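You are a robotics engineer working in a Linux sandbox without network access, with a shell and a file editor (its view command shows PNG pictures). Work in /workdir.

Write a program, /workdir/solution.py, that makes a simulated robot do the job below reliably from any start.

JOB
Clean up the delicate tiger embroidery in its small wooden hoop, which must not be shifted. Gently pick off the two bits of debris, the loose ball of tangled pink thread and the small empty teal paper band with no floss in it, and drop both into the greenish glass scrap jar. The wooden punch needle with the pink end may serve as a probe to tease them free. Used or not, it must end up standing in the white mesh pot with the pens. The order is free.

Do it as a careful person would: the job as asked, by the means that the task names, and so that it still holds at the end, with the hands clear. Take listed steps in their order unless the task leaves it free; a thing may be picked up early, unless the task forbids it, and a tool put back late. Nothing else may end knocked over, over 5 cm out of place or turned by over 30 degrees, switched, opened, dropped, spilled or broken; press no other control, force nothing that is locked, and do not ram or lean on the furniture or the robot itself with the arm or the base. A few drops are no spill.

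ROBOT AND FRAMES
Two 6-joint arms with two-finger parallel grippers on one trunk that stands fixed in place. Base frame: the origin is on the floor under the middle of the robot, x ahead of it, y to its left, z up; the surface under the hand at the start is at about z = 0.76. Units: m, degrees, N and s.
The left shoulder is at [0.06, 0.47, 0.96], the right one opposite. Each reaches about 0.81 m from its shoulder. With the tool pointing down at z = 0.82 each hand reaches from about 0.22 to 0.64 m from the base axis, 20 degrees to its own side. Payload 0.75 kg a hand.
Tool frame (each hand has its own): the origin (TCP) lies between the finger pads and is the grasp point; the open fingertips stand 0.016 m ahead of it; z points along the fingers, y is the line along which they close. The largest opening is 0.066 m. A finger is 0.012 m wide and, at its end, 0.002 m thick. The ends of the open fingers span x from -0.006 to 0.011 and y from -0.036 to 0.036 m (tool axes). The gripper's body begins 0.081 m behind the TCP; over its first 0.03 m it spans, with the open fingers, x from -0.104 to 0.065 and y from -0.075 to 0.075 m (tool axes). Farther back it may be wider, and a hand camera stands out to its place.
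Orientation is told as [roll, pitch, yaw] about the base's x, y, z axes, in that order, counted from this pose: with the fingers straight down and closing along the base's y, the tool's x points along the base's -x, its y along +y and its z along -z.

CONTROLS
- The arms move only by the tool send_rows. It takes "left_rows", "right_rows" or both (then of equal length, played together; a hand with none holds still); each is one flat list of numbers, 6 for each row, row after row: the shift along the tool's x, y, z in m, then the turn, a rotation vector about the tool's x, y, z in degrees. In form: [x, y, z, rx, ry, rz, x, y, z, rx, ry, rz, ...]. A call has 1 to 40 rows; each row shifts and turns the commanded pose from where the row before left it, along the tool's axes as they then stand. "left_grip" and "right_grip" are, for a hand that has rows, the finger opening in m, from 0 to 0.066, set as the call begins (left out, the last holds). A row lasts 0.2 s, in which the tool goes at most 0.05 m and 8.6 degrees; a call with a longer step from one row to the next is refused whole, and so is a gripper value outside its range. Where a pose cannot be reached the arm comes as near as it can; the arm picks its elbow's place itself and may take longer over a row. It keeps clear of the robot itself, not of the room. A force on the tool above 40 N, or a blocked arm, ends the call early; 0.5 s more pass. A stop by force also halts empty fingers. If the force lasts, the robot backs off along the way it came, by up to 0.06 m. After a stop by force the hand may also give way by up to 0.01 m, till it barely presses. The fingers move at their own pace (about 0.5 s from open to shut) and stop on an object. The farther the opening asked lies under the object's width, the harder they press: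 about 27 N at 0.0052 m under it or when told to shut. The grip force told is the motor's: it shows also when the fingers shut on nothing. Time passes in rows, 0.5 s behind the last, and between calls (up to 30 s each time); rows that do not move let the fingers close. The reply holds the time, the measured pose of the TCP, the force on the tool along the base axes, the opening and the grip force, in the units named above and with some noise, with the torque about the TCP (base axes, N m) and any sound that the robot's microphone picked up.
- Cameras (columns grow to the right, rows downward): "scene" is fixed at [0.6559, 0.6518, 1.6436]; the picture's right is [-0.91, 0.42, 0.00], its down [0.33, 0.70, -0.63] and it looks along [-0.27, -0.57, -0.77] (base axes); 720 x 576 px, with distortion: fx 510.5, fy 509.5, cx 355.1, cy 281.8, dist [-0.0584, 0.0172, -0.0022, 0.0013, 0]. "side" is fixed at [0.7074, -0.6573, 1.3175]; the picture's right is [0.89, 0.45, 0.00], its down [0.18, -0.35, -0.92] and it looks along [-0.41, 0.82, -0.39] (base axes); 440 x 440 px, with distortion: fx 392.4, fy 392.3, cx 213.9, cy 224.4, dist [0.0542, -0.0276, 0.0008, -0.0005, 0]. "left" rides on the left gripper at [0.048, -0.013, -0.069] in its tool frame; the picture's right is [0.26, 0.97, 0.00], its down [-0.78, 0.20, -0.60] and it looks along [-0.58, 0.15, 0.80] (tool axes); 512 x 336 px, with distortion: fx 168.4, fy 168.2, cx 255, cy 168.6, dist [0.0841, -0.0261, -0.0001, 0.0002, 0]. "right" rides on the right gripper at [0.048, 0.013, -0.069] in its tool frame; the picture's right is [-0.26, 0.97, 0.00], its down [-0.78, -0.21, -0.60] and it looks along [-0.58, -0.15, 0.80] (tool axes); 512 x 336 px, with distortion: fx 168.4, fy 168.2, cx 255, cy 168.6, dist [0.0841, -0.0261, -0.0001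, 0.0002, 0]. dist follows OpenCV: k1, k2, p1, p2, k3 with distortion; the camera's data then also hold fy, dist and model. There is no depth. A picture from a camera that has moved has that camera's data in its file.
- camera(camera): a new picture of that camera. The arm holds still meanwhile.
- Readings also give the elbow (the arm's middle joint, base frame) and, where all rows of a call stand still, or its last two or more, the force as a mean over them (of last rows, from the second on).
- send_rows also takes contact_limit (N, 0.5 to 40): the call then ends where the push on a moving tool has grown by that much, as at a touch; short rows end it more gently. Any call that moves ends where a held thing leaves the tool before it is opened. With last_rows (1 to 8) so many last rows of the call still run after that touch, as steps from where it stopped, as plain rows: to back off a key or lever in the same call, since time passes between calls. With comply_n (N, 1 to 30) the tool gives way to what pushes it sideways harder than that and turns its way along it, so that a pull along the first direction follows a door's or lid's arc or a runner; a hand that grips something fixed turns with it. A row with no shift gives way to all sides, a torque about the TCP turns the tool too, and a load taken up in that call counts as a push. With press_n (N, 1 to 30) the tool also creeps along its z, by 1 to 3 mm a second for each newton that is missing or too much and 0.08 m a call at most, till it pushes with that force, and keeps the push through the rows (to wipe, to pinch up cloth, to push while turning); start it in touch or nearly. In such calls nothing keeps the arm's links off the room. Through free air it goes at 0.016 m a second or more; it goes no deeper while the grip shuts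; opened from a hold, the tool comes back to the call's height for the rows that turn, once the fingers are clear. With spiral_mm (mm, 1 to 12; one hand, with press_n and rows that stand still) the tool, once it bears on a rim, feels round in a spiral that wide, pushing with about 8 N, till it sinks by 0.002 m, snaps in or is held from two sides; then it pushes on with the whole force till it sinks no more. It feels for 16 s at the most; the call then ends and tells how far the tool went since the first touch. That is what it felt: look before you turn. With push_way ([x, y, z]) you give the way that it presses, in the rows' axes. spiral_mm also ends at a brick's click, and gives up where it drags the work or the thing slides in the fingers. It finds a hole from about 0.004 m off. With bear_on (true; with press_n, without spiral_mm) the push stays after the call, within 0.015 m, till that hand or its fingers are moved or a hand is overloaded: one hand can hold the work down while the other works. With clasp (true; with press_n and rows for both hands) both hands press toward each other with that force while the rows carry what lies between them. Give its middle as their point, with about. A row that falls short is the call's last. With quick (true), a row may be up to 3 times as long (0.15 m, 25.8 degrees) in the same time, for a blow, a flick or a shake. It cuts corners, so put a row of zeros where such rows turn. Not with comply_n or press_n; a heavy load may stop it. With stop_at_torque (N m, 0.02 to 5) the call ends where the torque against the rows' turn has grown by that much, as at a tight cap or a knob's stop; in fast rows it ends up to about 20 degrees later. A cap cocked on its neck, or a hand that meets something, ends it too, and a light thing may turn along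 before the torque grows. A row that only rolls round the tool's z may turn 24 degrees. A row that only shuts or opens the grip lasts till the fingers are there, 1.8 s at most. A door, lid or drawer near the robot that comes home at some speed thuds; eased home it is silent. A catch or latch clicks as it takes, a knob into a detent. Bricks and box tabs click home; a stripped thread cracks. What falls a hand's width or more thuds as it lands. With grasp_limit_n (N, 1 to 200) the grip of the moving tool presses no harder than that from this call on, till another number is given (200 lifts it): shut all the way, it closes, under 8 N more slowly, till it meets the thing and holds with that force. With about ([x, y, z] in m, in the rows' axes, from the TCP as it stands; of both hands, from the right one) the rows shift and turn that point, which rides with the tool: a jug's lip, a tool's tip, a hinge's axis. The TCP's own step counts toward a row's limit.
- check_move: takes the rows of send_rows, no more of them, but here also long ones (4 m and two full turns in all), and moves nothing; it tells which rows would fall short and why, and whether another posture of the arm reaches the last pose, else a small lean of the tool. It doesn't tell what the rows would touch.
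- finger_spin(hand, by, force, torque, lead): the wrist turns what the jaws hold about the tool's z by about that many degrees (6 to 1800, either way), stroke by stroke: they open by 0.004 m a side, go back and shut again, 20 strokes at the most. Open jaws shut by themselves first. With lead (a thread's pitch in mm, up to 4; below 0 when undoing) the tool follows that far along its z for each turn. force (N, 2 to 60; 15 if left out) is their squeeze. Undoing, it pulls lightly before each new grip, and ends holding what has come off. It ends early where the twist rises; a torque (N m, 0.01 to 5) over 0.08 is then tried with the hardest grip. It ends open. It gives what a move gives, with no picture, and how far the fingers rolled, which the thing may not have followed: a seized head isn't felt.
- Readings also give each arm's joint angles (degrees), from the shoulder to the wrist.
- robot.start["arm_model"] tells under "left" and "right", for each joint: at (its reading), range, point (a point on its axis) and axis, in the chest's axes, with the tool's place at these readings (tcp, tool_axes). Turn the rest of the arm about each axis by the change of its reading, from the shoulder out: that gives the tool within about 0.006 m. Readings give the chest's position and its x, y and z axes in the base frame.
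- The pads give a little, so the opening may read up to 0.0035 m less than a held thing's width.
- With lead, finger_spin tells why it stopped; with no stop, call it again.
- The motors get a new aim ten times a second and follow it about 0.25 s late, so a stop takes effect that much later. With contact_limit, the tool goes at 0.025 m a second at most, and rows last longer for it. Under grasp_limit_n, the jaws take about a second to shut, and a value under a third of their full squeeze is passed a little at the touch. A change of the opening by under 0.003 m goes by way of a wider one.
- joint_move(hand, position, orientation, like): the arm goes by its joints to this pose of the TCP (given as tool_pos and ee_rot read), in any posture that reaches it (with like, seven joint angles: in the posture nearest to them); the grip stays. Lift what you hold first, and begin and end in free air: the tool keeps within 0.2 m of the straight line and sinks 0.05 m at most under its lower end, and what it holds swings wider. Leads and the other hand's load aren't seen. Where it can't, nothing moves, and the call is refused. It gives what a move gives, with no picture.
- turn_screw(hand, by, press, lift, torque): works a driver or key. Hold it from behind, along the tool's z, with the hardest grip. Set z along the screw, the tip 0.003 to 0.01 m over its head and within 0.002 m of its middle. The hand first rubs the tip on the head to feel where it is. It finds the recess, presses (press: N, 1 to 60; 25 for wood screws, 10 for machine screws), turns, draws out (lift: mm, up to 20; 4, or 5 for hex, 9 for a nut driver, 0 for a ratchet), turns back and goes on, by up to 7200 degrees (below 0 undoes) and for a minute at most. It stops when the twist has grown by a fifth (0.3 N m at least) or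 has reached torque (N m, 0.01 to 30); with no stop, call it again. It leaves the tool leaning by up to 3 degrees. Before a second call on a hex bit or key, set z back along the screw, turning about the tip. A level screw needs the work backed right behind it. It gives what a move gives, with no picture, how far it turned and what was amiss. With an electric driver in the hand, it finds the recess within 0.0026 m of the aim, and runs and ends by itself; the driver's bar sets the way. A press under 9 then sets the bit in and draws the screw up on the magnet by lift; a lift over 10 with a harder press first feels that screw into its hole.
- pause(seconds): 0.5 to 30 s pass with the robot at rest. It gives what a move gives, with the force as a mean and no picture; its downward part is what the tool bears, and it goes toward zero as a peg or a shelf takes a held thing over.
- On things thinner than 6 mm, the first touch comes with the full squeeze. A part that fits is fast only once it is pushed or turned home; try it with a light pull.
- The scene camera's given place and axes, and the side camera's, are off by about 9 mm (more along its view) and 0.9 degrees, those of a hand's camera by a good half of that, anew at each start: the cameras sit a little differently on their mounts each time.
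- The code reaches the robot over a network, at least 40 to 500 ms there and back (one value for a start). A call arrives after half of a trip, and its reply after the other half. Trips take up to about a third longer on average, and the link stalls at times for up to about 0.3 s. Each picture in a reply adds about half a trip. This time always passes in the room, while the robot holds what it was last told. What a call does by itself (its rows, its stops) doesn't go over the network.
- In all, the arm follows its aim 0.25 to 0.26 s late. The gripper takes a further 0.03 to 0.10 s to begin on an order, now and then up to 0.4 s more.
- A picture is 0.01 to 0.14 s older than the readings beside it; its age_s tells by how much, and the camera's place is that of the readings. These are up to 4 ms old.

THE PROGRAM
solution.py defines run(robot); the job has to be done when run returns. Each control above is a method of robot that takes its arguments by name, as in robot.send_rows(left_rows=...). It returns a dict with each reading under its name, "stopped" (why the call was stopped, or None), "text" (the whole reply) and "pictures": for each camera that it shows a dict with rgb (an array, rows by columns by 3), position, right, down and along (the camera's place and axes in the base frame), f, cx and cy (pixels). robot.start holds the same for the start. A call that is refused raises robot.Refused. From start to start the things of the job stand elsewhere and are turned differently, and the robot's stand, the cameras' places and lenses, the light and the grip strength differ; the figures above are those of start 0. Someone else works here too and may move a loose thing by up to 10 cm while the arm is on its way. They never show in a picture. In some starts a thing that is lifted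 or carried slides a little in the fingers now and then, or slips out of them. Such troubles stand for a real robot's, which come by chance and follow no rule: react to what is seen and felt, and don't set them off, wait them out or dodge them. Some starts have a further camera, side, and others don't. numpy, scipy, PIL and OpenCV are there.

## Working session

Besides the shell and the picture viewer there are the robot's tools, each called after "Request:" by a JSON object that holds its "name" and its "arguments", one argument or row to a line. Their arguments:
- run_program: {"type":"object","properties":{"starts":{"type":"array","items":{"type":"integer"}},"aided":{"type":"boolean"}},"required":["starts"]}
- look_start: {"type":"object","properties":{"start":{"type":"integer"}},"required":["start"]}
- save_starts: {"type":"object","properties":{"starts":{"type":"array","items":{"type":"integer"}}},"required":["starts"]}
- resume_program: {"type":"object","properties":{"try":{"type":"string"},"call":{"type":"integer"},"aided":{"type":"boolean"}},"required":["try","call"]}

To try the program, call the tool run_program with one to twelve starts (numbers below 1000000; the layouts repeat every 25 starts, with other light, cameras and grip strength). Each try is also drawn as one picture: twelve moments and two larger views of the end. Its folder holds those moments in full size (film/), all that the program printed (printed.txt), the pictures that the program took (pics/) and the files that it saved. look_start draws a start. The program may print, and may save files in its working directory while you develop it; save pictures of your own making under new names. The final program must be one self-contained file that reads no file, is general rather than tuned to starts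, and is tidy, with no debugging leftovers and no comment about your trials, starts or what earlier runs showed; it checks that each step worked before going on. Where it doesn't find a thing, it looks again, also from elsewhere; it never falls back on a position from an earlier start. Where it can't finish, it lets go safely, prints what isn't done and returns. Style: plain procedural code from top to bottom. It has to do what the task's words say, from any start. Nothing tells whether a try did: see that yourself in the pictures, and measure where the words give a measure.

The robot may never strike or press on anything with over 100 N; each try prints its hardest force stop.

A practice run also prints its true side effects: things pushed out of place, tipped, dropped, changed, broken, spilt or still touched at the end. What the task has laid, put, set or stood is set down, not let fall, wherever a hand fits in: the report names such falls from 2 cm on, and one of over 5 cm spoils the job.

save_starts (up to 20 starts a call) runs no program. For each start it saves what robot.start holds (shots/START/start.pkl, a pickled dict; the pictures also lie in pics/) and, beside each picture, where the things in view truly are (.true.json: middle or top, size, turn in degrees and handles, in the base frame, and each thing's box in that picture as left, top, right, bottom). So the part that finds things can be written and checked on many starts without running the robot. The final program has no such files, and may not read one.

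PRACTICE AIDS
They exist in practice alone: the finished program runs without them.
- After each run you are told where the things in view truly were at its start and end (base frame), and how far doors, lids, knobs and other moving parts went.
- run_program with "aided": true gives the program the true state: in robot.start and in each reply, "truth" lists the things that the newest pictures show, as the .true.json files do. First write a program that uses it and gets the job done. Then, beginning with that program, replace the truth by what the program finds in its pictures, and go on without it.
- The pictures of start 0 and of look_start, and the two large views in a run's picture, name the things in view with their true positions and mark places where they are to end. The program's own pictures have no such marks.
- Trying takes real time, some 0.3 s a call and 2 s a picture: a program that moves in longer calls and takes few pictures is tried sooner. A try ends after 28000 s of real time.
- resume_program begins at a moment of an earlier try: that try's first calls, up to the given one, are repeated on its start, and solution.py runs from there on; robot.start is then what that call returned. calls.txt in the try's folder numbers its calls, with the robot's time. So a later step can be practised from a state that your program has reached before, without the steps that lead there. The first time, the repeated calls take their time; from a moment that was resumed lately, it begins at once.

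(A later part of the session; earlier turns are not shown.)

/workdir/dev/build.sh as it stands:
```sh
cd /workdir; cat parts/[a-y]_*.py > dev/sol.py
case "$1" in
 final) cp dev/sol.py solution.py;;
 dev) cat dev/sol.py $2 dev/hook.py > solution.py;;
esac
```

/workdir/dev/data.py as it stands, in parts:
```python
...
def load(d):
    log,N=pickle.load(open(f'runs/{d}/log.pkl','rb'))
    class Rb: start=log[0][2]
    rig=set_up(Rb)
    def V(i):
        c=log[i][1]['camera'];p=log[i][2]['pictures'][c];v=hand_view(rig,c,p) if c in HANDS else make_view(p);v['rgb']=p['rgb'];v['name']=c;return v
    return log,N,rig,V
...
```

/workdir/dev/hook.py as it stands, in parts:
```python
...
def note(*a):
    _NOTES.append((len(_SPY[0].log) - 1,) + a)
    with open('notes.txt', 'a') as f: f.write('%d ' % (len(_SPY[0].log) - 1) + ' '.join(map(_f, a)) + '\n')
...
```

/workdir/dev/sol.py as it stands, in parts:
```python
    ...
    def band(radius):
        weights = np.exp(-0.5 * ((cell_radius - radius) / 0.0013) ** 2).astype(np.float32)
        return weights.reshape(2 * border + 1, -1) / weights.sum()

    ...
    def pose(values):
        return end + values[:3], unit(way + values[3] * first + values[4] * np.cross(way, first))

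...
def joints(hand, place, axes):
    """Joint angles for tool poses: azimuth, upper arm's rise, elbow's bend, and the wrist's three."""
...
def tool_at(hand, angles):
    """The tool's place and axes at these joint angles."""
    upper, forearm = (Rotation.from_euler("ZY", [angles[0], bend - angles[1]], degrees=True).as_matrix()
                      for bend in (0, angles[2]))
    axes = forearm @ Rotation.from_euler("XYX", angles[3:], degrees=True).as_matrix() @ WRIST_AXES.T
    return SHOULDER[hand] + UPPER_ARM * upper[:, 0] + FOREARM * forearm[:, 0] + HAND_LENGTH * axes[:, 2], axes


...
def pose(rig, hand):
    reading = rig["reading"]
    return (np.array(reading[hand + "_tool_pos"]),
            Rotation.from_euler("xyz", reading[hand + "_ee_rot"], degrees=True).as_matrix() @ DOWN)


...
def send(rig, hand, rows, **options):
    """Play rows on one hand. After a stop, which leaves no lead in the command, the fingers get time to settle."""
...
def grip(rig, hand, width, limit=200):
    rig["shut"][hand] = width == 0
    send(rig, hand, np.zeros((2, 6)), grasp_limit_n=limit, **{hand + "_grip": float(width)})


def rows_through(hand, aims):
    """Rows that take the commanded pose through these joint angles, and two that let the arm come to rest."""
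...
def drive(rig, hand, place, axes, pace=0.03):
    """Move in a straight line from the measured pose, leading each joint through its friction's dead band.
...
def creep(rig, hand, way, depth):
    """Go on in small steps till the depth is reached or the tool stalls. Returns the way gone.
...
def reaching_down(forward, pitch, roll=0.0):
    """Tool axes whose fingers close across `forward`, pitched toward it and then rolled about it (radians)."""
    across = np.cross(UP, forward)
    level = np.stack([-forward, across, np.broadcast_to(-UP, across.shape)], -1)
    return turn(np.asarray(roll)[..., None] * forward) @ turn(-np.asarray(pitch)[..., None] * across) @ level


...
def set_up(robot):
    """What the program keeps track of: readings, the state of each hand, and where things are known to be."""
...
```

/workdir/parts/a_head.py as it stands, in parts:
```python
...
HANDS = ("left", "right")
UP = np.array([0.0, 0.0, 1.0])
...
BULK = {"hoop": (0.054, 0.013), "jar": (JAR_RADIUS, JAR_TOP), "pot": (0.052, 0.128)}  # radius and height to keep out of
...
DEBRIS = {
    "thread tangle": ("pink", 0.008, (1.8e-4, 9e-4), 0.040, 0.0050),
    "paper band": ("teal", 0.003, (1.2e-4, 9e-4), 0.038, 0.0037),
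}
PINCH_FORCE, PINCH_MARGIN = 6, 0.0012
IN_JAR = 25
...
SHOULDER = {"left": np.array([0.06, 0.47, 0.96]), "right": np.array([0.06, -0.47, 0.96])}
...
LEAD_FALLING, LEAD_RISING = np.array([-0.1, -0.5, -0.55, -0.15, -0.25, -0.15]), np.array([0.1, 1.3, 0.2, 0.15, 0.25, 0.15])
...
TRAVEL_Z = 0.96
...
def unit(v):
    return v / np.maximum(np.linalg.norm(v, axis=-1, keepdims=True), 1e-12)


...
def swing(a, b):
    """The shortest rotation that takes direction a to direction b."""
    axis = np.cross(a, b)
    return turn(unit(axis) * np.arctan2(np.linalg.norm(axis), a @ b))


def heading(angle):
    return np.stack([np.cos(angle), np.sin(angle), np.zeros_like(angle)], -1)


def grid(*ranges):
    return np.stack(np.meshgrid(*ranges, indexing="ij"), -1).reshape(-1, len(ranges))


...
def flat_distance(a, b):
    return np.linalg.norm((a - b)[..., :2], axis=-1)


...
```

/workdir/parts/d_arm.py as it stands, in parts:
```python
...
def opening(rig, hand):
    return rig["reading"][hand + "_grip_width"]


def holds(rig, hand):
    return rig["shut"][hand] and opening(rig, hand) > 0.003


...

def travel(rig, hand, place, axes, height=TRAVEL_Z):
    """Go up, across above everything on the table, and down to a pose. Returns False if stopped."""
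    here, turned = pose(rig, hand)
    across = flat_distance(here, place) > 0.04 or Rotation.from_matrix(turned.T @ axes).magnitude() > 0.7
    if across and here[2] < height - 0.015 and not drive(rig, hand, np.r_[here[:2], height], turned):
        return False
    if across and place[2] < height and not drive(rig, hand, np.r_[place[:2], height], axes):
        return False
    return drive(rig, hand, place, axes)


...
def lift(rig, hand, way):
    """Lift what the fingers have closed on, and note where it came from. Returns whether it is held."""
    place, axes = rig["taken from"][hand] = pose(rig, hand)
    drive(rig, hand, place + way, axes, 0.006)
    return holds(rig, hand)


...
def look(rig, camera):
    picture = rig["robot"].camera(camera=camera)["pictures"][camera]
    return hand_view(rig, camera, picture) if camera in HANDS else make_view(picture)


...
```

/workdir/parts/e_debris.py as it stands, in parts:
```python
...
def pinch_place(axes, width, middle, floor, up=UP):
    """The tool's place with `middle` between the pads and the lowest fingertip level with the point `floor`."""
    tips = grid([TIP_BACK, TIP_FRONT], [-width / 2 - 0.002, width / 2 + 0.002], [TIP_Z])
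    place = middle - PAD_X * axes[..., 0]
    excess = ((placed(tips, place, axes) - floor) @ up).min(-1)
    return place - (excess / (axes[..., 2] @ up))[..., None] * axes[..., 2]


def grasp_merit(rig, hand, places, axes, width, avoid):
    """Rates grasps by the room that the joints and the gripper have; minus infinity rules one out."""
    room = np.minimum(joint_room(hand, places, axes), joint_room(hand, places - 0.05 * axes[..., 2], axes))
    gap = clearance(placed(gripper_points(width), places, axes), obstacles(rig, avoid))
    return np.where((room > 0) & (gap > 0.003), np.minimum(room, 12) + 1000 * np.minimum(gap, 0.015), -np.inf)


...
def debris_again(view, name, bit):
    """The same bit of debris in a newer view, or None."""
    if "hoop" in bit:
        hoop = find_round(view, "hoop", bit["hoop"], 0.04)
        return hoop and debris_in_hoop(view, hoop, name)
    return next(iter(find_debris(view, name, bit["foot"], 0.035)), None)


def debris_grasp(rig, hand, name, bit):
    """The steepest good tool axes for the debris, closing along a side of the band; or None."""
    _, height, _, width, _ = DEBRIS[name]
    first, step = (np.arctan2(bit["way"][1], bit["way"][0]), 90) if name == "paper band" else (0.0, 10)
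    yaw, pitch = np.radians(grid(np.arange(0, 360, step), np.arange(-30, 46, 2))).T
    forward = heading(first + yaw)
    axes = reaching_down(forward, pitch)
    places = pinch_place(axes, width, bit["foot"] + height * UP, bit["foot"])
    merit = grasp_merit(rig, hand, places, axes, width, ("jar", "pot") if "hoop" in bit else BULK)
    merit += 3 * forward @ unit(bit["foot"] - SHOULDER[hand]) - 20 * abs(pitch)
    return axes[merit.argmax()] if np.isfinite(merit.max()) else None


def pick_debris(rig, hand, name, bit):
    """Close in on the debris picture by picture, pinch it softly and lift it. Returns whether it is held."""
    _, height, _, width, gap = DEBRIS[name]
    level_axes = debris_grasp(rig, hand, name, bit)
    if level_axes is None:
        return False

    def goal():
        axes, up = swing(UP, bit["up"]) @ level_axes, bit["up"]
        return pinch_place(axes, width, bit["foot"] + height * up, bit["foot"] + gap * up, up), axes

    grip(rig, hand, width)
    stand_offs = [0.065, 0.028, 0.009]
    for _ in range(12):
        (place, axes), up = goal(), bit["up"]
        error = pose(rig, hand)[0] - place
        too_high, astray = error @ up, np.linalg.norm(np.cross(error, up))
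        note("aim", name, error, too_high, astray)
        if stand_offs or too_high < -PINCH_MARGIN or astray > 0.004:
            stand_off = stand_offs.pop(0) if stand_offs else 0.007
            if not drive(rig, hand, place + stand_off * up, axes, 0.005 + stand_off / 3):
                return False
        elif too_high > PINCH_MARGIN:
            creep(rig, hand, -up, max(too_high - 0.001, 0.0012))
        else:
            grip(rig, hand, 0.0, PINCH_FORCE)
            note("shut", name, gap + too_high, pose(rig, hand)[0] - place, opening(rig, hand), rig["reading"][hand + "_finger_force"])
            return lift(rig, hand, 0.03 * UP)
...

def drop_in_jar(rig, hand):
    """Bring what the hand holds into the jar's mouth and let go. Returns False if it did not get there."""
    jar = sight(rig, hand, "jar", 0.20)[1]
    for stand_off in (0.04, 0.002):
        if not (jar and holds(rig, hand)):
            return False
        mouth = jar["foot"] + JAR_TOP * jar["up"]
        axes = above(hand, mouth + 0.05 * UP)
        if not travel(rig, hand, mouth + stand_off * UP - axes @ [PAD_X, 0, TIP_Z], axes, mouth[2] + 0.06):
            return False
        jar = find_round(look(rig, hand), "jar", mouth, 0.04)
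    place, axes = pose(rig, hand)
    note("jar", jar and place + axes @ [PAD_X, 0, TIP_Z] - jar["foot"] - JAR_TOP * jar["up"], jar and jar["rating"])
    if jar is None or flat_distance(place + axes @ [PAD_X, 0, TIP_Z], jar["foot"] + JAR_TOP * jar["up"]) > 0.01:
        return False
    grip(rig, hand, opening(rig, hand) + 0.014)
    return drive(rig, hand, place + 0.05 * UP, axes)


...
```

```bash
cd /workdir && cat > dev/main3.py <<'E'


def run(robot):
    rig = set_up(robot)
    h = "left"
    rig["lead"][h] = np.array([0.1, -0.5, 0.2, -0.15, -0.25, -0.15])
    def show(tag):
        r = rig["reading"]; q = np.array(r["left_joint angles"])[[0, 1, 3, 4, 5, 6]]
        a = joints(h, *pose(rig, h)); p0, R0 = tool_at(h, a); tau = []
        for j in range(6):
            p1, R1 = tool_at(h, a + 0.01 * np.eye(6)[j])
            tau.append(((p1 - p0) @ r["left_ft_force"] + Rotation.from_matrix(R1 @ R0.T).as_rotvec() @ r["left_moment"]) / np.radians(0.01))
        print(tag, (pose(rig, h)[0] * 1e3).round(1), q, np.round(tau, 2))
    def still(n):
        for k in range(n):
            send(rig, h, np.zeros((2, 6))); show("  still")
    show("start"); still(3)
    creep(rig, h, -UP, 0.005); show("crept"); still(4)
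    grip(rig, h, 0.0, 6); show("shut"); still(1)
    grip(rig, h, 0.038); show("open")
    creep(rig, h, -UP, 0.005); show("crept")
    a = joints(h, *pose(rig, h)); send(rig, h, rows_through(h, [a, a + [0, 0, -0.35, 0, 0.2, 0]])); show("eased all"); still(4)
    grip(rig, h, 0.0, 6); show("shut"); still(2)
E
sh dev/build.sh dev dev/main3.py
```

```text
(no output)
```

Request:
{"name": "resume_program", "arguments": {
  "try": "016_start17",
  "call": 67
}}

```text
start 17: the program ran to its end; ended at 168 s after 33 calls; force stops 0; side effects: none; picture: runs/019_start17/film.png
truly, at the start (base frame, m): thread tangle middle [0.654, 0.32, 0.781], turned 67.0 degrees; scrap jar middle [0.381, 0.154, 0.803], turned -118.0 degrees; empty skein band middle [0.646, 0.28, 0.775], turned -90.0 degrees; punch needle middle [0.414, -0.03, 0.769], turned -90.0 degrees; pen pot middle [0.35, -0.15, 0.809], turned -90.0 degrees; tiger embroidery hoop middle [0.664, 0.302, 0.767], turned -90.0 degrees; pen middle [0.343, -0.14, 0.823], turned 71.0 degrees; pen middle [0.35, -0.157, 0.823], turned -109.0 degrees; thread tangle middle [0.398, 0.155, 0.772], turned -118.0 degrees; thread tangle middle [0.373, 0.139, 0.772], turned -118.0 degrees; practice hoop middle [0.59, -0.098, 0.765], turned -70.0 degrees; floss cone middle [0.565, -0.27, 0.824], turned -90.0 degrees; linen cloth middle [0.636, 0.334, 0.764]
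truly, at the end (base frame, m): thread tangle middle [0.367, 0.168, 0.775], turned 94.0 degrees; scrap jar middle [0.381, 0.154, 0.803], turned -118.0 degrees; empty skein band middle [0.646, 0.28, 0.775], turned -90.0 degrees; punch needle middle [0.414, -0.03, 0.769], turned -90.0 degrees; pen pot middle [0.35, -0.15, 0.809], turned -90.0 degrees; tiger embroidery hoop middle [0.664, 0.302, 0.767], turned -90.0 degrees; parked thread middle [0.628, 0.253, 0.772]; parked thread middle [0.629, 0.25, 0.773]; parked thread middle [0.631, 0.25, 0.771]; parked thread middle [0.695, 0.281, 0.772]; parked thread middle [0.694, 0.267, 0.77]; parked thread middle [0.639, 0.337, 0.773]; parked thread middle [0.604, 0.318, 0.771]; linen cloth middle [0.636, 0.334, 0.764]; parked thread middle [0.643, 0.346, 0.773]; thread offcut middle [0.596, 0.251, 0.76]
truly, parts that move: winder crank turns from 0 (shut) to 360 (open) degrees: 0 at the start, 0 to 0 on the way, 0 at the end; winder chuck turns from 0 (shut) to 360 (open) degrees: 0 at the start, 0 to 0 on the way, 0 at the end; hoop thumb screw turns from -360 (shut) to 360 (open) degrees: -0 at the start, -0 to -0 on the way, -0 at the end; practice hoop screw turns from -360 (shut) to 0 (open) degrees: 0 at the start, 0 to 0 on the way, 0 at the end
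start [647.1 280.8 818.7] [ 21.7  60.3  38.4 -12.4  73.3  38.8] [-0.21 -1.93  5.11 -0.26  5.01  0.08]
  still [647.6 280.9 818.5] [ 21.6  60.3  38.3 -12.4  73.2  38.9] [ 0.14 -1.15  3.68 -0.06  3.79  0.05]
  still [647.5 280.9 818.2] [ 21.6  60.4  38.3 -12.4  73.2  38.9] [-0.   -0.8   3.23 -0.07  3.46  0.06]
  still [647.6 280.9 818.1] [ 21.6  60.4  38.2 -12.4  73.2  38.9] [ 0.35 -0.21  2.77  0.04  3.24  0.06]
crept [647.9 280.2 811. ] [ 21.6  60.7  39.1 -12.2  71.9  39.2] [-0.55  1.67 -2.26  0.13 -1.53  0.05]
  still [647.9 280.3 810.9] [ 21.6  60.7  39.1 -12.2  71.8  39.2] [-0.49  0.78 -1.32  0.04 -0.97  0.05]
  still [647.9 280.3 810.9] [ 21.6  60.7  39.1 -12.2  71.8  39.2] [-0.9   1.15 -1.42 -0.04 -0.9   0.05]
  still [647.9 280.4 810.8] [ 21.6  60.6  39.1 -12.2  71.8  39.2] [-0.31  0.96 -1.11  0.06 -0.65  0.04]
  still [647.9 280.4 810.8] [ 21.6  60.6  39.1 -12.2  71.8  39.2] [-0.34  0.12 -0.64  0.03 -0.61  0.04]
shut [648.8 280.7 814.1] [ 21.6  60.7  38.3 -12.3  72.5  39.3] [-0.05  2.8  -2.9   0.14 -1.6   0.01]
  still [648.7 280.7 813.8] [ 21.6  60.7  38.4 -12.3  72.5  39.3] [-0.64  2.49 -2.75 -0.04 -1.68 -0.05]
open [648.6 280.9 813.6] [ 21.6  60.7  38.4 -12.3  72.4  39.3] [-0.49  2.58 -3.15  0.05 -2.03  0.03]
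crept [649.1 280.8 808.7] [ 21.6  61.   38.9 -12.4  71.5  39.4] [ 0.76 -2.45  4.21 -0.05  3.31 -0.  ]
eased all [648.9 281.  809.1] [ 21.6  61.   38.7 -12.4  71.8  39.3] [ 0.66 -3.65  5.51 -0.17  4.12  0.03]
  still [649.  281.2 809.6] [ 21.5  61.   38.6 -12.4  71.9  39.3] [ 0.7  -3.55  5.08 -0.13  3.69  0.01]
  still [649.2 281.2 809.7] [ 21.5  61.   38.6 -12.4  71.9  39.3] [-0.02 -2.72  4.17 -0.27  3.12  0.02]
  still [649.3 281.2 809.9] [ 21.5  61.   38.6 -12.4  71.9  39.3] [ 1.04 -2.74  3.88  0.08  2.8  -0.01]
  still [649.4 281.3 810. ] [ 21.5  61.1  38.5 -12.4  71.9  39.3] [-0.   -2.38  3.51 -0.21  2.58  0.03]
shut [649.  280.9 809.3] [ 21.5  61.   38.7 -12.2  71.8  39.3] [ 0.19  0.43 -0.52  0.22 -0.2   0.03]
  still [649.  281.  809.2] [ 21.5  61.   38.7 -12.2  71.8  39.3] [-0.36  0.06 -0.29 -0.02 -0.17 -0.01]
  still [649.1 281.  809.2] [ 21.5  61.   38.7 -12.1  71.7  39.3] [-0.37  0.57 -0.5   0.03 -0.13  0.01]
```

```bash
cd /workdir && cat > dev/main3.py <<'E'


def run(robot):
    rig = set_up(robot)
    h = "left"
    rig["lead"][h] = np.array([0.1, -0.5, 0.2, -0.15, -0.25, -0.15])
    home, axes = pose(rig, h)
    def step(rows, **kw):
        a, t = pose(rig, h)[0], rig["reading"]["time"]
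        send(rig, h, rows, **kw)
        return "%s %.1fs" % (((pose(rig, h)[0] - a) * 1e3).round(1), rig["reading"]["time"] - t)
    Z = np.zeros((2, 6))
    for k in range(12):
        drive(rig, h, home + 0.02 * UP, axes, 0.008); drive(rig, h, home + 0.005 * UP, axes, 0.008)
        creep(rig, h, -UP, 0.007)
        out = [step(Z), step(np.zeros((6, 6)))]
        kw = [dict(left_grip=0.0, grasp_limit_n=6), dict(left_grip=0.022, grasp_limit_n=200), dict(left_grip=0.022, grasp_limit_n=6)][k % 3]
        out += [step(Z, **kw), step(Z), step(Z, left_grip=0.038)]
        print(k % 3, " | ".join(out))
E
sh dev/build.sh dev dev/main3.py
```

```text
(no output)
```

Request:
{"name": "resume_program", "arguments": {
  "try": "016_start17",
  "call": 67
}}

```text
start 17: the program ran to its end; ended at 356 s after 150 calls; force stops 0; side effects: none; picture: runs/020_start17/film.png
truly, at the start (base frame, m): thread tangle middle [0.654, 0.32, 0.781], turned 67.0 degrees; scrap jar middle [0.381, 0.154, 0.803], turned -118.0 degrees; empty skein band middle [0.646, 0.28, 0.775], turned -90.0 degrees; punch needle middle [0.414, -0.03, 0.769], turned -90.0 degrees; pen pot middle [0.35, -0.15, 0.809], turned -90.0 degrees; tiger embroidery hoop middle [0.664, 0.302, 0.767], turned -90.0 degrees; pen middle [0.343, -0.14, 0.823], turned 71.0 degrees; pen middle [0.35, -0.157, 0.823], turned -109.0 degrees; thread tangle middle [0.398, 0.155, 0.772], turned -118.0 degrees; thread tangle middle [0.373, 0.139, 0.772], turned -118.0 degrees; practice hoop middle [0.59, -0.098, 0.765], turned -70.0 degrees; floss cone middle [0.565, -0.27, 0.824], turned -90.0 degrees; linen cloth middle [0.636, 0.334, 0.764]
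truly, at the end (base frame, m): thread tangle middle [0.367, 0.168, 0.775], turned 94.0 degrees; scrap jar middle [0.381, 0.154, 0.803], turned -118.0 degrees; empty skein band middle [0.646, 0.28, 0.775], turned -90.0 degrees; punch needle middle [0.414, -0.03, 0.769], turned -90.0 degrees; pen pot middle [0.35, -0.15, 0.809], turned -90.0 degrees; tiger embroidery hoop middle [0.664, 0.302, 0.767], turned -90.0 degrees; parked thread middle [0.628, 0.253, 0.772]; parked thread middle [0.629, 0.25, 0.773]; parked thread middle [0.631, 0.25, 0.771]; parked thread middle [0.695, 0.281, 0.772]; parked thread middle [0.694, 0.267, 0.77]; parked thread middle [0.639, 0.337, 0.773]; parked thread middle [0.604, 0.318, 0.771]; linen cloth middle [0.636, 0.334, 0.764]; parked thread middle [0.643, 0.346, 0.773]; parked thread middle [0.645, 0.349, 0.773]
0 [-0.1  0.  -0.1] 1.3s | [-0.2  0.1 -0.1] 2.0s | [-0.7  0.   0. ] 3.4s | [0. 0. 0.] 1.3s | [-0.4 -0.4 -0.2] 1.4s
1 [0.1 0.  0.1] 1.4s | [0.1 0.1 0.3] 2.0s | [0.3 0.  0. ] 1.4s | [0.  0.  0.2] 1.3s | [-0.1  0.3 -0.1] 1.5s
2 [0.2 0.  0.4] 1.3s | [ 0.1 -0.1  0.4] 2.1s | [-0.3 -0.1  0.4] 2.1s | [0.1 0.  0.1] 1.2s | [-0.1  0.1  0.3] 1.5s
0 [0.1 0.  0.1] 1.3s | [ 0.  -0.1  0.1] 2.0s | [-1.2 -0.4 -1.9] 3.3s | [-0.1  0.   0.2] 1.2s | [ 0.4 -0.3  0.3] 1.5s
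1 [0.  0.1 0.1] 1.2s | [-0.1  0.3  0.2] 2.1s | [-0.2  0.1  0. ] 1.5s | [-0.4  0.2  0. ] 1.2s | [-0.2  0.1 -0.1] 1.5s
2 [0. 0. 0.] 1.2s | [-0.1 -0.1  0. ] 2.2s | [0.1 0.3 0.1] 2.6s | [-0.3  0.2 -0.3] 1.2s | [ 0.2 -0.8 -1.2] 1.6s
0 [-0.1  0.1  0. ] 1.2s | [-0.1  0.1  0. ] 2.1s | [0.5 0.1 3.3] 3.3s | [-0.1  0.  -0.1] 1.3s | [0.1 0.1 0. ] 1.4s
1 [ 0.1 -0.1  0.2] 1.3s | [ 0.1 -0.1  0.2] 2.0s | [0.1 0.2 0. ] 1.5s | [0. 0. 0.] 1.4s | [-1.2  0.1 -4. ] 1.4s
2 [ 0.1 -0.2  0.2] 1.3s | [ 0.1 -0.2  0.2] 2.1s | [-0.7 -0.5 -0.5] 2.0s | [ 0.   0.  -0.1] 1.3s | [ 0.2  0.1 -0.1] 1.5s
0 [ 0.6 -0.2  1.2] 1.2s | [0.2 0.  0.2] 2.1s | [ 0.  -0.1 -0.1] 3.4s | [ 0.  -0.1 -0.1] 1.3s | [ 0.   0.  -0.1] 1.5s
1 [ 0.  -0.1  0.2] 1.3s | [ 0.  -0.1  0.2] 2.1s | [-0.5  0.3  0.1] 1.5s | [ 0.  -0.2  0.2] 1.3s | [ 1.  -0.4  3.7] 1.4s
2 [0.  0.  0.2] 1.3s | [-0.3 -0.2  0.3] 2.0s | [0.2 0.6 3.1] 2.6s | [-1.  -0.1 -4.8] 2.0s | [0.3 0.4 1. ] 1.5s
```

```bash
cd /workdir && cat > dev/t15.py <<'E'
from data import *
log,N=pickle.load(open(f'runs/{sys.argv[1]}/log.pkl','rb'))
prev=None
for i,(nm,kw,r) in enumerate(log):
    if 'left_tool_pos' not in r: continue
    if nm=='send_rows' and 'left_rows' in kw and not np.any(kw['left_rows']):
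        d=(np.array(r['left_tool_pos'])-prev['left_tool_pos'])*1e3
        if np.linalg.norm(d)>1.4: print(i,{k:v for k,v in kw.items() if k!='left_rows'},d.round(1),(np.array(r['left_joint angles'])-prev['left_joint angles']).round(1),prev['left_ft_force'],r['left_ft_force'],prev['left_moment'],r['left_moment'],round(r['time']-prev['time'],1))
    prev=r
print(log[-1][2]['text'])
E
python3 dev/t15.py 020_start17
cat > dev/t16.py <<'E'
from data import *
rows=[]
for f in sorted(glob.glob('runs/0*/log.pkl')):
    log,N=pickle.load(open(f,'rb'));prev=None
    if len(log[0])<3 or not isinstance(log[0][1],dict) or f[5:8]<'008':continue
    for i,(nm,kw,r) in enumerate(log):
        if 'left_tool_pos' not in r: continue
        for h in HANDS:
            if nm=='send_rows' and prev and h+'_rows' not in kw or (nm=='send_rows' and prev and not np.any(kw[h+'_rows'])):
                d=(np.array(r[h+'_tool_pos'])-prev[h+'_tool_pos'])*1e3
                rows.append((0 if h+'_rows' not in kw else 1+(h+'_grip' in kw),r[h+'_joint angles'][3],np.linalg.norm(d)))
        prev=r
R=np.array(rows)
for k in range(3):
    for lo,hi in((0,45),(45,60),(60,90),(90,180)):
        m=(R[:,0]==k)&(R[:,1]>=lo)&(R[:,1]<hi)
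        if m.any(): print(['idle','zero rows','grip'][k],lo,hi,m.sum(),np.percentile(R[m,2],[50,80,95,100]).round(1))
E
python3 dev/t16.py
```

```text
46 {'left_grip': 0.0, 'grasp_limit_n': 6} [-1.2 -0.4 -1.9] [ 0.1  0.   0.   0.4  0.2 -0.2  0.3] [-12.7, 5.7, -0.9] [-19.9, 7.3, -1.7] [-0.18, -0.3, -0.07] [-0.08, -0.37, -0.05] 3.3
73 {'left_grip': 0.038} [ 0.2 -0.8 -1.2] [ 0.   0.   0.   0.2  0.1 -0.3 -0.3] [8.7, -1.5, 1.8] [-1.5, 1.0, -0.4] [-0.04, 0.07, 0.01] [-0.2, -0.19, -0.1] 1.6
82 {'left_grip': 0.0, 'grasp_limit_n': 6} [0.5 0.1 3.3] [ 0.   0.1  0.  -0.8  0.   0.8 -0.1] [6.0, -3.4, -1.4] [8.7, -2.4, 1.5] [0.04, -0.15, -0.03] [-0.09, 0.09, 0.05] 3.3
96 {'left_grip': 0.038} [-1.2  0.1 -4. ] [ 0.  -0.1  0.   1.   0.2 -0.7  0. ] [-5.2, 1.5, 1.4] [3.6, -2.7, -0.2] [-0.07, 0.16, 0.0] [0.18, 0.16, -0.02] 1.4
136 {'left_grip': 0.038} [ 1.  -0.4  3.7] [ 0.   0.1  0.  -0.9  0.   0.8 -0.1] [-11.6, 5.4, -1.7] [-22.6, 9.2, -1.1] [-0.24, -0.31, -0.05] [-0.24, -0.36, -0.07] 1.4
145 {'left_grip': 0.022, 'grasp_limit_n': 6} [0.2 0.6 3.1] [ 0.   0.1  0.  -0.9 -0.2  1.   0.1] [11.0, -4.4, -2.7] [-14.5, 5.6, -5.1] [-0.19, -0.31, -0.07] [-0.07, -0.47, -0.06] 2.6
146 {} [-1.  -0.1 -4.8] [ 0.  -0.2  0.   1.3  0.2 -1.1 -0.1] [-14.5, 5.6, -5.1] [-7.7, 2.8, -5.2] [-0.07, -0.47, -0.06] [-0.25, -0.31, -0.11] 2.0
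time: 355.9
left_tool_pos: [0.6482, 0.2807, 0.8299]
left_ee_rot: [4.7, -14.6, 14.2]
left_ft_force: [10.2, -3.8, -3.3]
left_mean force: [4.69, -1.51, -3.12]
left_moment: [-0.11, 0.07, 0.02]
left_grip_width: 0.0385
left_finger_force: 0.0
left_joint angles: [21.8, 59.2, 0.0, 38.4, -12.9, 73.7, 39.3]
left_elbow: [0.3272, 0.3649, 1.0622]
right_tool_pos: [0.3229, -0.4709, 1.0504]
right_ee_rot: [1.3, 0.5, 0.1]
right_ft_force: [0.5, -0.6, -0.6]
right_mean force: [0.15, -0.14, 0.05]
right_moment: [0.0, 0.02, 0.0]
right_grip_width: 0.0662
right_finger_force: 0.0
right_joint angles: [-1.2, -17.8, 0.0, 110.4, 1.3, 88.0, -1.4]
right_elbow: [0.0231, -0.4692, 1.2627]
left joints allow a turn about the tool's z of: [210.0, -130.0]
chest position: [0.0001, 0.0, 0.9601]
chest axes: [[1.0, 0.0, 0.0], [0.0, 1.0, 0.0], [0.0, 0.0, 1.0]]Traceback (most recent call last):
  File "/workdir/dev/t16.py", line 4, in <module>
    log,N=pickle.load(open(f,'rb'));prev=None
    ^^^^^
ValueError: too many values to unpack (expected 2)
```

```bash
cd /workdir && sed -i "s/log,N=pickle.load(open(f,'rb'));prev=None/x=pickle.load(open(f,'rb'));prev=None\n    if len(x)!=2: continue\n    log,N=x/" dev/t16.py && python3 dev/t16.py
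```

```text
idle 0 45 5 [0.6 0.7 0.7 0.7]
idle 45 60 8 [0.3 0.6 0.9 0.9]
idle 60 90 41 [0.6 1.2 1.9 2.2]
idle 90 180 1102 [0.  0.1 0.4 1.8]
zero rows 0 45 50 [0.2 0.3 0.5 4.9]
grip 0 45 31 [0.6 2.3 3.6 4.2]
grip 45 60 50 [0.8 1.4 2.  2.7]
grip 60 90 42 [1.  1.6 3.5 3.8]
grip 90 180 36 [0.6 1.2 2.  3. ]
```

```bash
cd /workdir && cat > dev/main3.py <<'E'


def run(robot):
    rig = set_up(robot)
    h = "left"
    rig["lead"][h] = np.array([0.1, -0.5, 0.2, -0.15, -0.25, -0.15])
    home = pose(rig, h)[0] + 0.01 * UP
    def step(rows, **kw):
        a = pose(rig, h)[0]
        send(rig, h, rows, **kw)
        return (pose(rig, h)[0] - a) * 1e3
    for pitch in (14, 22, 30):
        axes = reaching_down(heading(np.radians(14.0)), np.radians(pitch), np.radians(4))
        for ease in (0, 1):
            out = []
            for k in range(5):
                drive(rig, h, home + 0.02 * UP, axes, 0.008); drive(rig, h, home + 0.005 * UP, axes, 0.008)
                creep(rig, h, -UP, 0.005)
                if ease:
                    a = joints(h, *pose(rig, h)); lead = rig["lead"][h]; rest = (LEAD_RISING + LEAD_FALLING) / 2
                    rest[1] = lead[1]
                    send(rig, h, rows_through(h, [a + lead, a + rest])); rig["lead"][h] = rest
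                out += [step(np.zeros((2, 6)), left_grip=0.024, grasp_limit_n=6), step(np.zeros((2, 6)), left_grip=0.038)]
                out += [step(np.zeros((2, 6)), left_grip=0.024, grasp_limit_n=6), step(np.zeros((2, 6)), left_grip=0.038)]
            out = np.array(out)
            print(pitch, ease, joints(h, *pose(rig, h)).round(), "rms", np.sqrt((out ** 2).mean(0)).round(2), "z", out[:, 2].round(1))
E
sh dev/build.sh dev dev/main3.py
```

```text
(no output)
```

Request:
{"name": "resume_program", "arguments": {
  "try": "016_start17",
  "call": 67
}}

```text
start 17: the program ran to its end; ended at 681 s after 341 calls; force stops 0; side effects: none; picture: runs/021_start17/film.png
truly, at the start (base frame, m): thread tangle middle [0.654, 0.32, 0.781], turned 67.0 degrees; scrap jar middle [0.381, 0.154, 0.803], turned -118.0 degrees; empty skein band middle [0.646, 0.28, 0.775], turned -90.0 degrees; punch needle middle [0.414, -0.03, 0.769], turned -90.0 degrees; pen pot middle [0.35, -0.15, 0.809], turned -90.0 degrees; tiger embroidery hoop middle [0.664, 0.302, 0.767], turned -90.0 degrees; pen middle [0.343, -0.14, 0.823], turned 71.0 degrees; pen middle [0.35, -0.157, 0.823], turned -109.0 degrees; thread tangle middle [0.398, 0.155, 0.772], turned -118.0 degrees; thread tangle middle [0.373, 0.139, 0.772], turned -118.0 degrees; practice hoop middle [0.59, -0.098, 0.765], turned -70.0 degrees; floss cone middle [0.565, -0.27, 0.824], turned -90.0 degrees; linen cloth middle [0.636, 0.334, 0.764]
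truly, at the end (base frame, m): thread tangle middle [0.367, 0.168, 0.775], turned 94.0 degrees; scrap jar middle [0.381, 0.154, 0.803], turned -118.0 degrees; empty skein band middle [0.646, 0.28, 0.775], turned -90.0 degrees; punch needle middle [0.414, -0.03, 0.769], turned -90.0 degrees; pen pot middle [0.35, -0.15, 0.809], turned -90.0 degrees; tiger embroidery hoop middle [0.664, 0.302, 0.767], turned -90.0 degrees; parked thread middle [0.629, 0.25, 0.773]; parked thread middle [0.628, 0.253, 0.772]; parked thread middle [0.631, 0.25, 0.771]; parked thread middle [0.695, 0.281, 0.772]; parked thread middle [0.694, 0.267, 0.77]; parked thread middle [0.639, 0.337, 0.773]; parked thread middle [0.604, 0.318, 0.771]; parked thread middle [0.643, 0.346, 0.773]; linen cloth middle [0.636, 0.334, 0.764]; parked thread middle [0.645, 0.349, 0.773]
14 0 [-21.  21.  30.  12.  72. -38.] rms [0.52 0.3  1.44] z [ 2.9 -0.2 -0.2 -0.1  1.2  0.  -0.2 -0.2 -4.1 -0.3  2.  -0.1  3.  -0.1 -0.2 -0.1  0.  -1.2 -0.4  0.1]
14 1 [-22.  21.  27.  12.  74. -38.] rms [0.43 0.21 0.92] z [ 1.   0.   2.8 -0.1  0.6  0.   0.2  0.  -2.   0.1 -0.2 -0.1 -1.8  0.1  0.1  0.  -0.2 -0.5  0.4  0. ]
22 0 [-23.  27.  42.  19.  60. -44.] rms [0.24 0.44 0.63] z [-1.2 -0.2 -0.1 -0.2 -0.8  0.1 -0.1  1.1  0.   0.  -0.1  0.2 -1.3 -0.2  0.2  0.  -1.5  0.1  0.6  0. ]
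22 1 [-23.  27.  42.  19.  60. -43.] rms [0.41 0.41 0.81] z [ 0.7  3.  -0.4  0.1  0.  -0.1  0.6  0.6  0.4  0.3 -0.3 -0.2  0.7  0.4  0.6  0.3 -1.   0.1 -0.1  0.6]
30 0 [-25.  31.  52.  28.  50. -52.] rms [0.44 0.59 0.56] z [-0.4  0.1  0.1 -0.1 -0.4  0.2  0.1  0.  -2.2 -0.2 -0.3 -0.1 -0.2  0.2  0.1  0.8 -0.2  0.1 -0.4  0. ]
30 1 [-24.  32.  53.  28.  49. -52.] rms [0.26 0.41 0.39] z [ 0.4  0.1  0.3  0.3 -0.2  0.   0.4 -0.1  0.3  0.3 -0.3 -0.2 -0.3  0.2  0.2  0.4  1.3  0.2  0.2  0.3]
```

```bash
cd /workdir && python3 - <<'E'
p='parts/e_debris.py';s=open(p).read()
a=s.index('def debris_grasp');b=s.index('def drop_in_jar')
s=s[:a]+'''def debris_grasp(rig, hand, name, bit):
    """Tool axes for the debris, or None: steep, but with the elbow bent enough to hold still.

    The fingers close along a side of the band.
    """
    _, height, _, width, _ = DEBRIS[name]
    first, step = (np.arctan2(bit["way"][1], bit["way"][0]), 90) if name == "paper band" else (0.0, 10)
    yaw, pitch = np.radians(grid(np.arange(0, 360, step), np.arange(-30, 46, 2))).T
    forward = heading(first + yaw)
    axes = swing(UP, bit["up"]) @ reaching_down(forward, pitch)
    places = pinch_place(axes, width, bit["foot"] + height * UP, bit["foot"])
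    merit = grasp_merit(rig, hand, places, axes, width, ("jar", "pot") if "hoop" in bit else BULK)
    merit += 3 * forward @ unit(bit["foot"] - SHOULDER[hand]) - 20 * abs(pitch)
    merit += 0.5 * np.minimum(joints(hand, places, axes)[:, 2], 43)
    return swing(bit["up"], UP) @ axes[merit.argmax()] if np.isfinite(merit.max()) else None


def pick_debris(rig, hand, name, bit):
    """Close in on the debris picture by picture, pinch it softly and lift it. Returns whether it is held.

    On the embroidery the fingertips stay in the air, and go a little lower only after an empty pinch.
    Elsewhere they feel for the table.
    """
    _, height, _, width, gap = DEBRIS[name]
    level_axes = debris_grasp(rig, hand, name, bit)
    if level_axes is None:
        return False

    def goal():
        axes, up = swing(UP, bit["up"]) @ level_axes, bit["up"]
        return pinch_place(axes, width, bit["foot"] + height * up, bit["foot"] + gap * up, up), axes

    grip(rig, hand, width)
    for stand_off in [0.065, 0.028] + [0.009] * 6:
        place, axes = goal()
        if not travel(rig, hand, place + stand_off * bit["up"], axes, pace=0.005 + stand_off / 3):
            return False
        seen = debris_again(look(rig, hand), name, bit)
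        if seen is None or flat_distance(seen["foot"], bit["foot"]) > 0.008 + stand_off / 3:
            note("lost", seen)
            return False
        bit = seen
        if stand_off > 0.01:
            continue
        depth = (pose(rig, hand)[0] - goal()[0]) @ bit["up"]
        creep(rig, hand, -bit["up"], depth - 0.0004 if "hoop" in bit else depth + 0.02)
        error = pose(rig, hand)[0] - goal()[0]
        note("down", name, error, error @ bit["up"], joints(hand, *pose(rig, hand)), rig["reading"][hand + "_ee_rot"])
        if "hoop" not in bit:
            bit["foot"], gap = bit["foot"] + (gap + error[2]) * UP, 0.0
        if abs(error @ bit["up"]) < (0.0012 if "hoop" in bit else 0.003) and np.linalg.norm(error) < 0.0045:
            grip(rig, hand, 0.0, PINCH_FORCE)
            note("shut", name, gap + (pose(rig, hand)[0] - goal()[0]) @ bit["up"], opening(rig, hand))
            if holds(rig, hand):
                return lift(rig, hand, 0.03 * UP)
            grip(rig, hand, width)
            gap = 0.8 * gap
    return False


'''+s[b:]
open(p,'w').write(s)
p='parts/a_head.py';s=open(p).read()
s=s.replace('PINCH_FORCE, PINCH_MARGIN = 6, 0.0012','PINCH_FORCE = 6').replace('0.038, 0.0037)','0.038, 0.0038)')
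open(p,'w').write(s)
p='parts/d_arm.py';s=open(p).read()
s=s.replace('def travel(rig, hand, place, axes, height=TRAVEL_Z):','def travel(rig, hand, place, axes, height=TRAVEL_Z, pace=0.03):').replace('''        return False
    return drive(rig, hand, place, axes)
''','''        return False
    return drive(rig, hand, place, axes, pace)
''')
open(p,'w').write(s)
E
grep -n "def travel" -A10 parts/d_arm.py; sh dev/build.sh dev
```

```text
106:def travel(rig, hand, place, axes, height=TRAVEL_Z, pace=0.03):
107-    """Go up, across above everything on the table, and down to a pose. Returns False if stopped."""
108-    here, turned = pose(rig, hand)
109-    across = flat_distance(here, place) > 0.04 or Rotation.from_matrix(turned.T @ axes).magnitude() > 0.7
110-    if across and here[2] < height - 0.015 and not drive(rig, hand, np.r_[here[:2], height], turned):
111-        return False
112-    if across and place[2] < height and not drive(rig, hand, np.r_[place[:2], height], axes):
113-        return False
114-    return drive(rig, hand, place, axes, pace)
115-
116-
```

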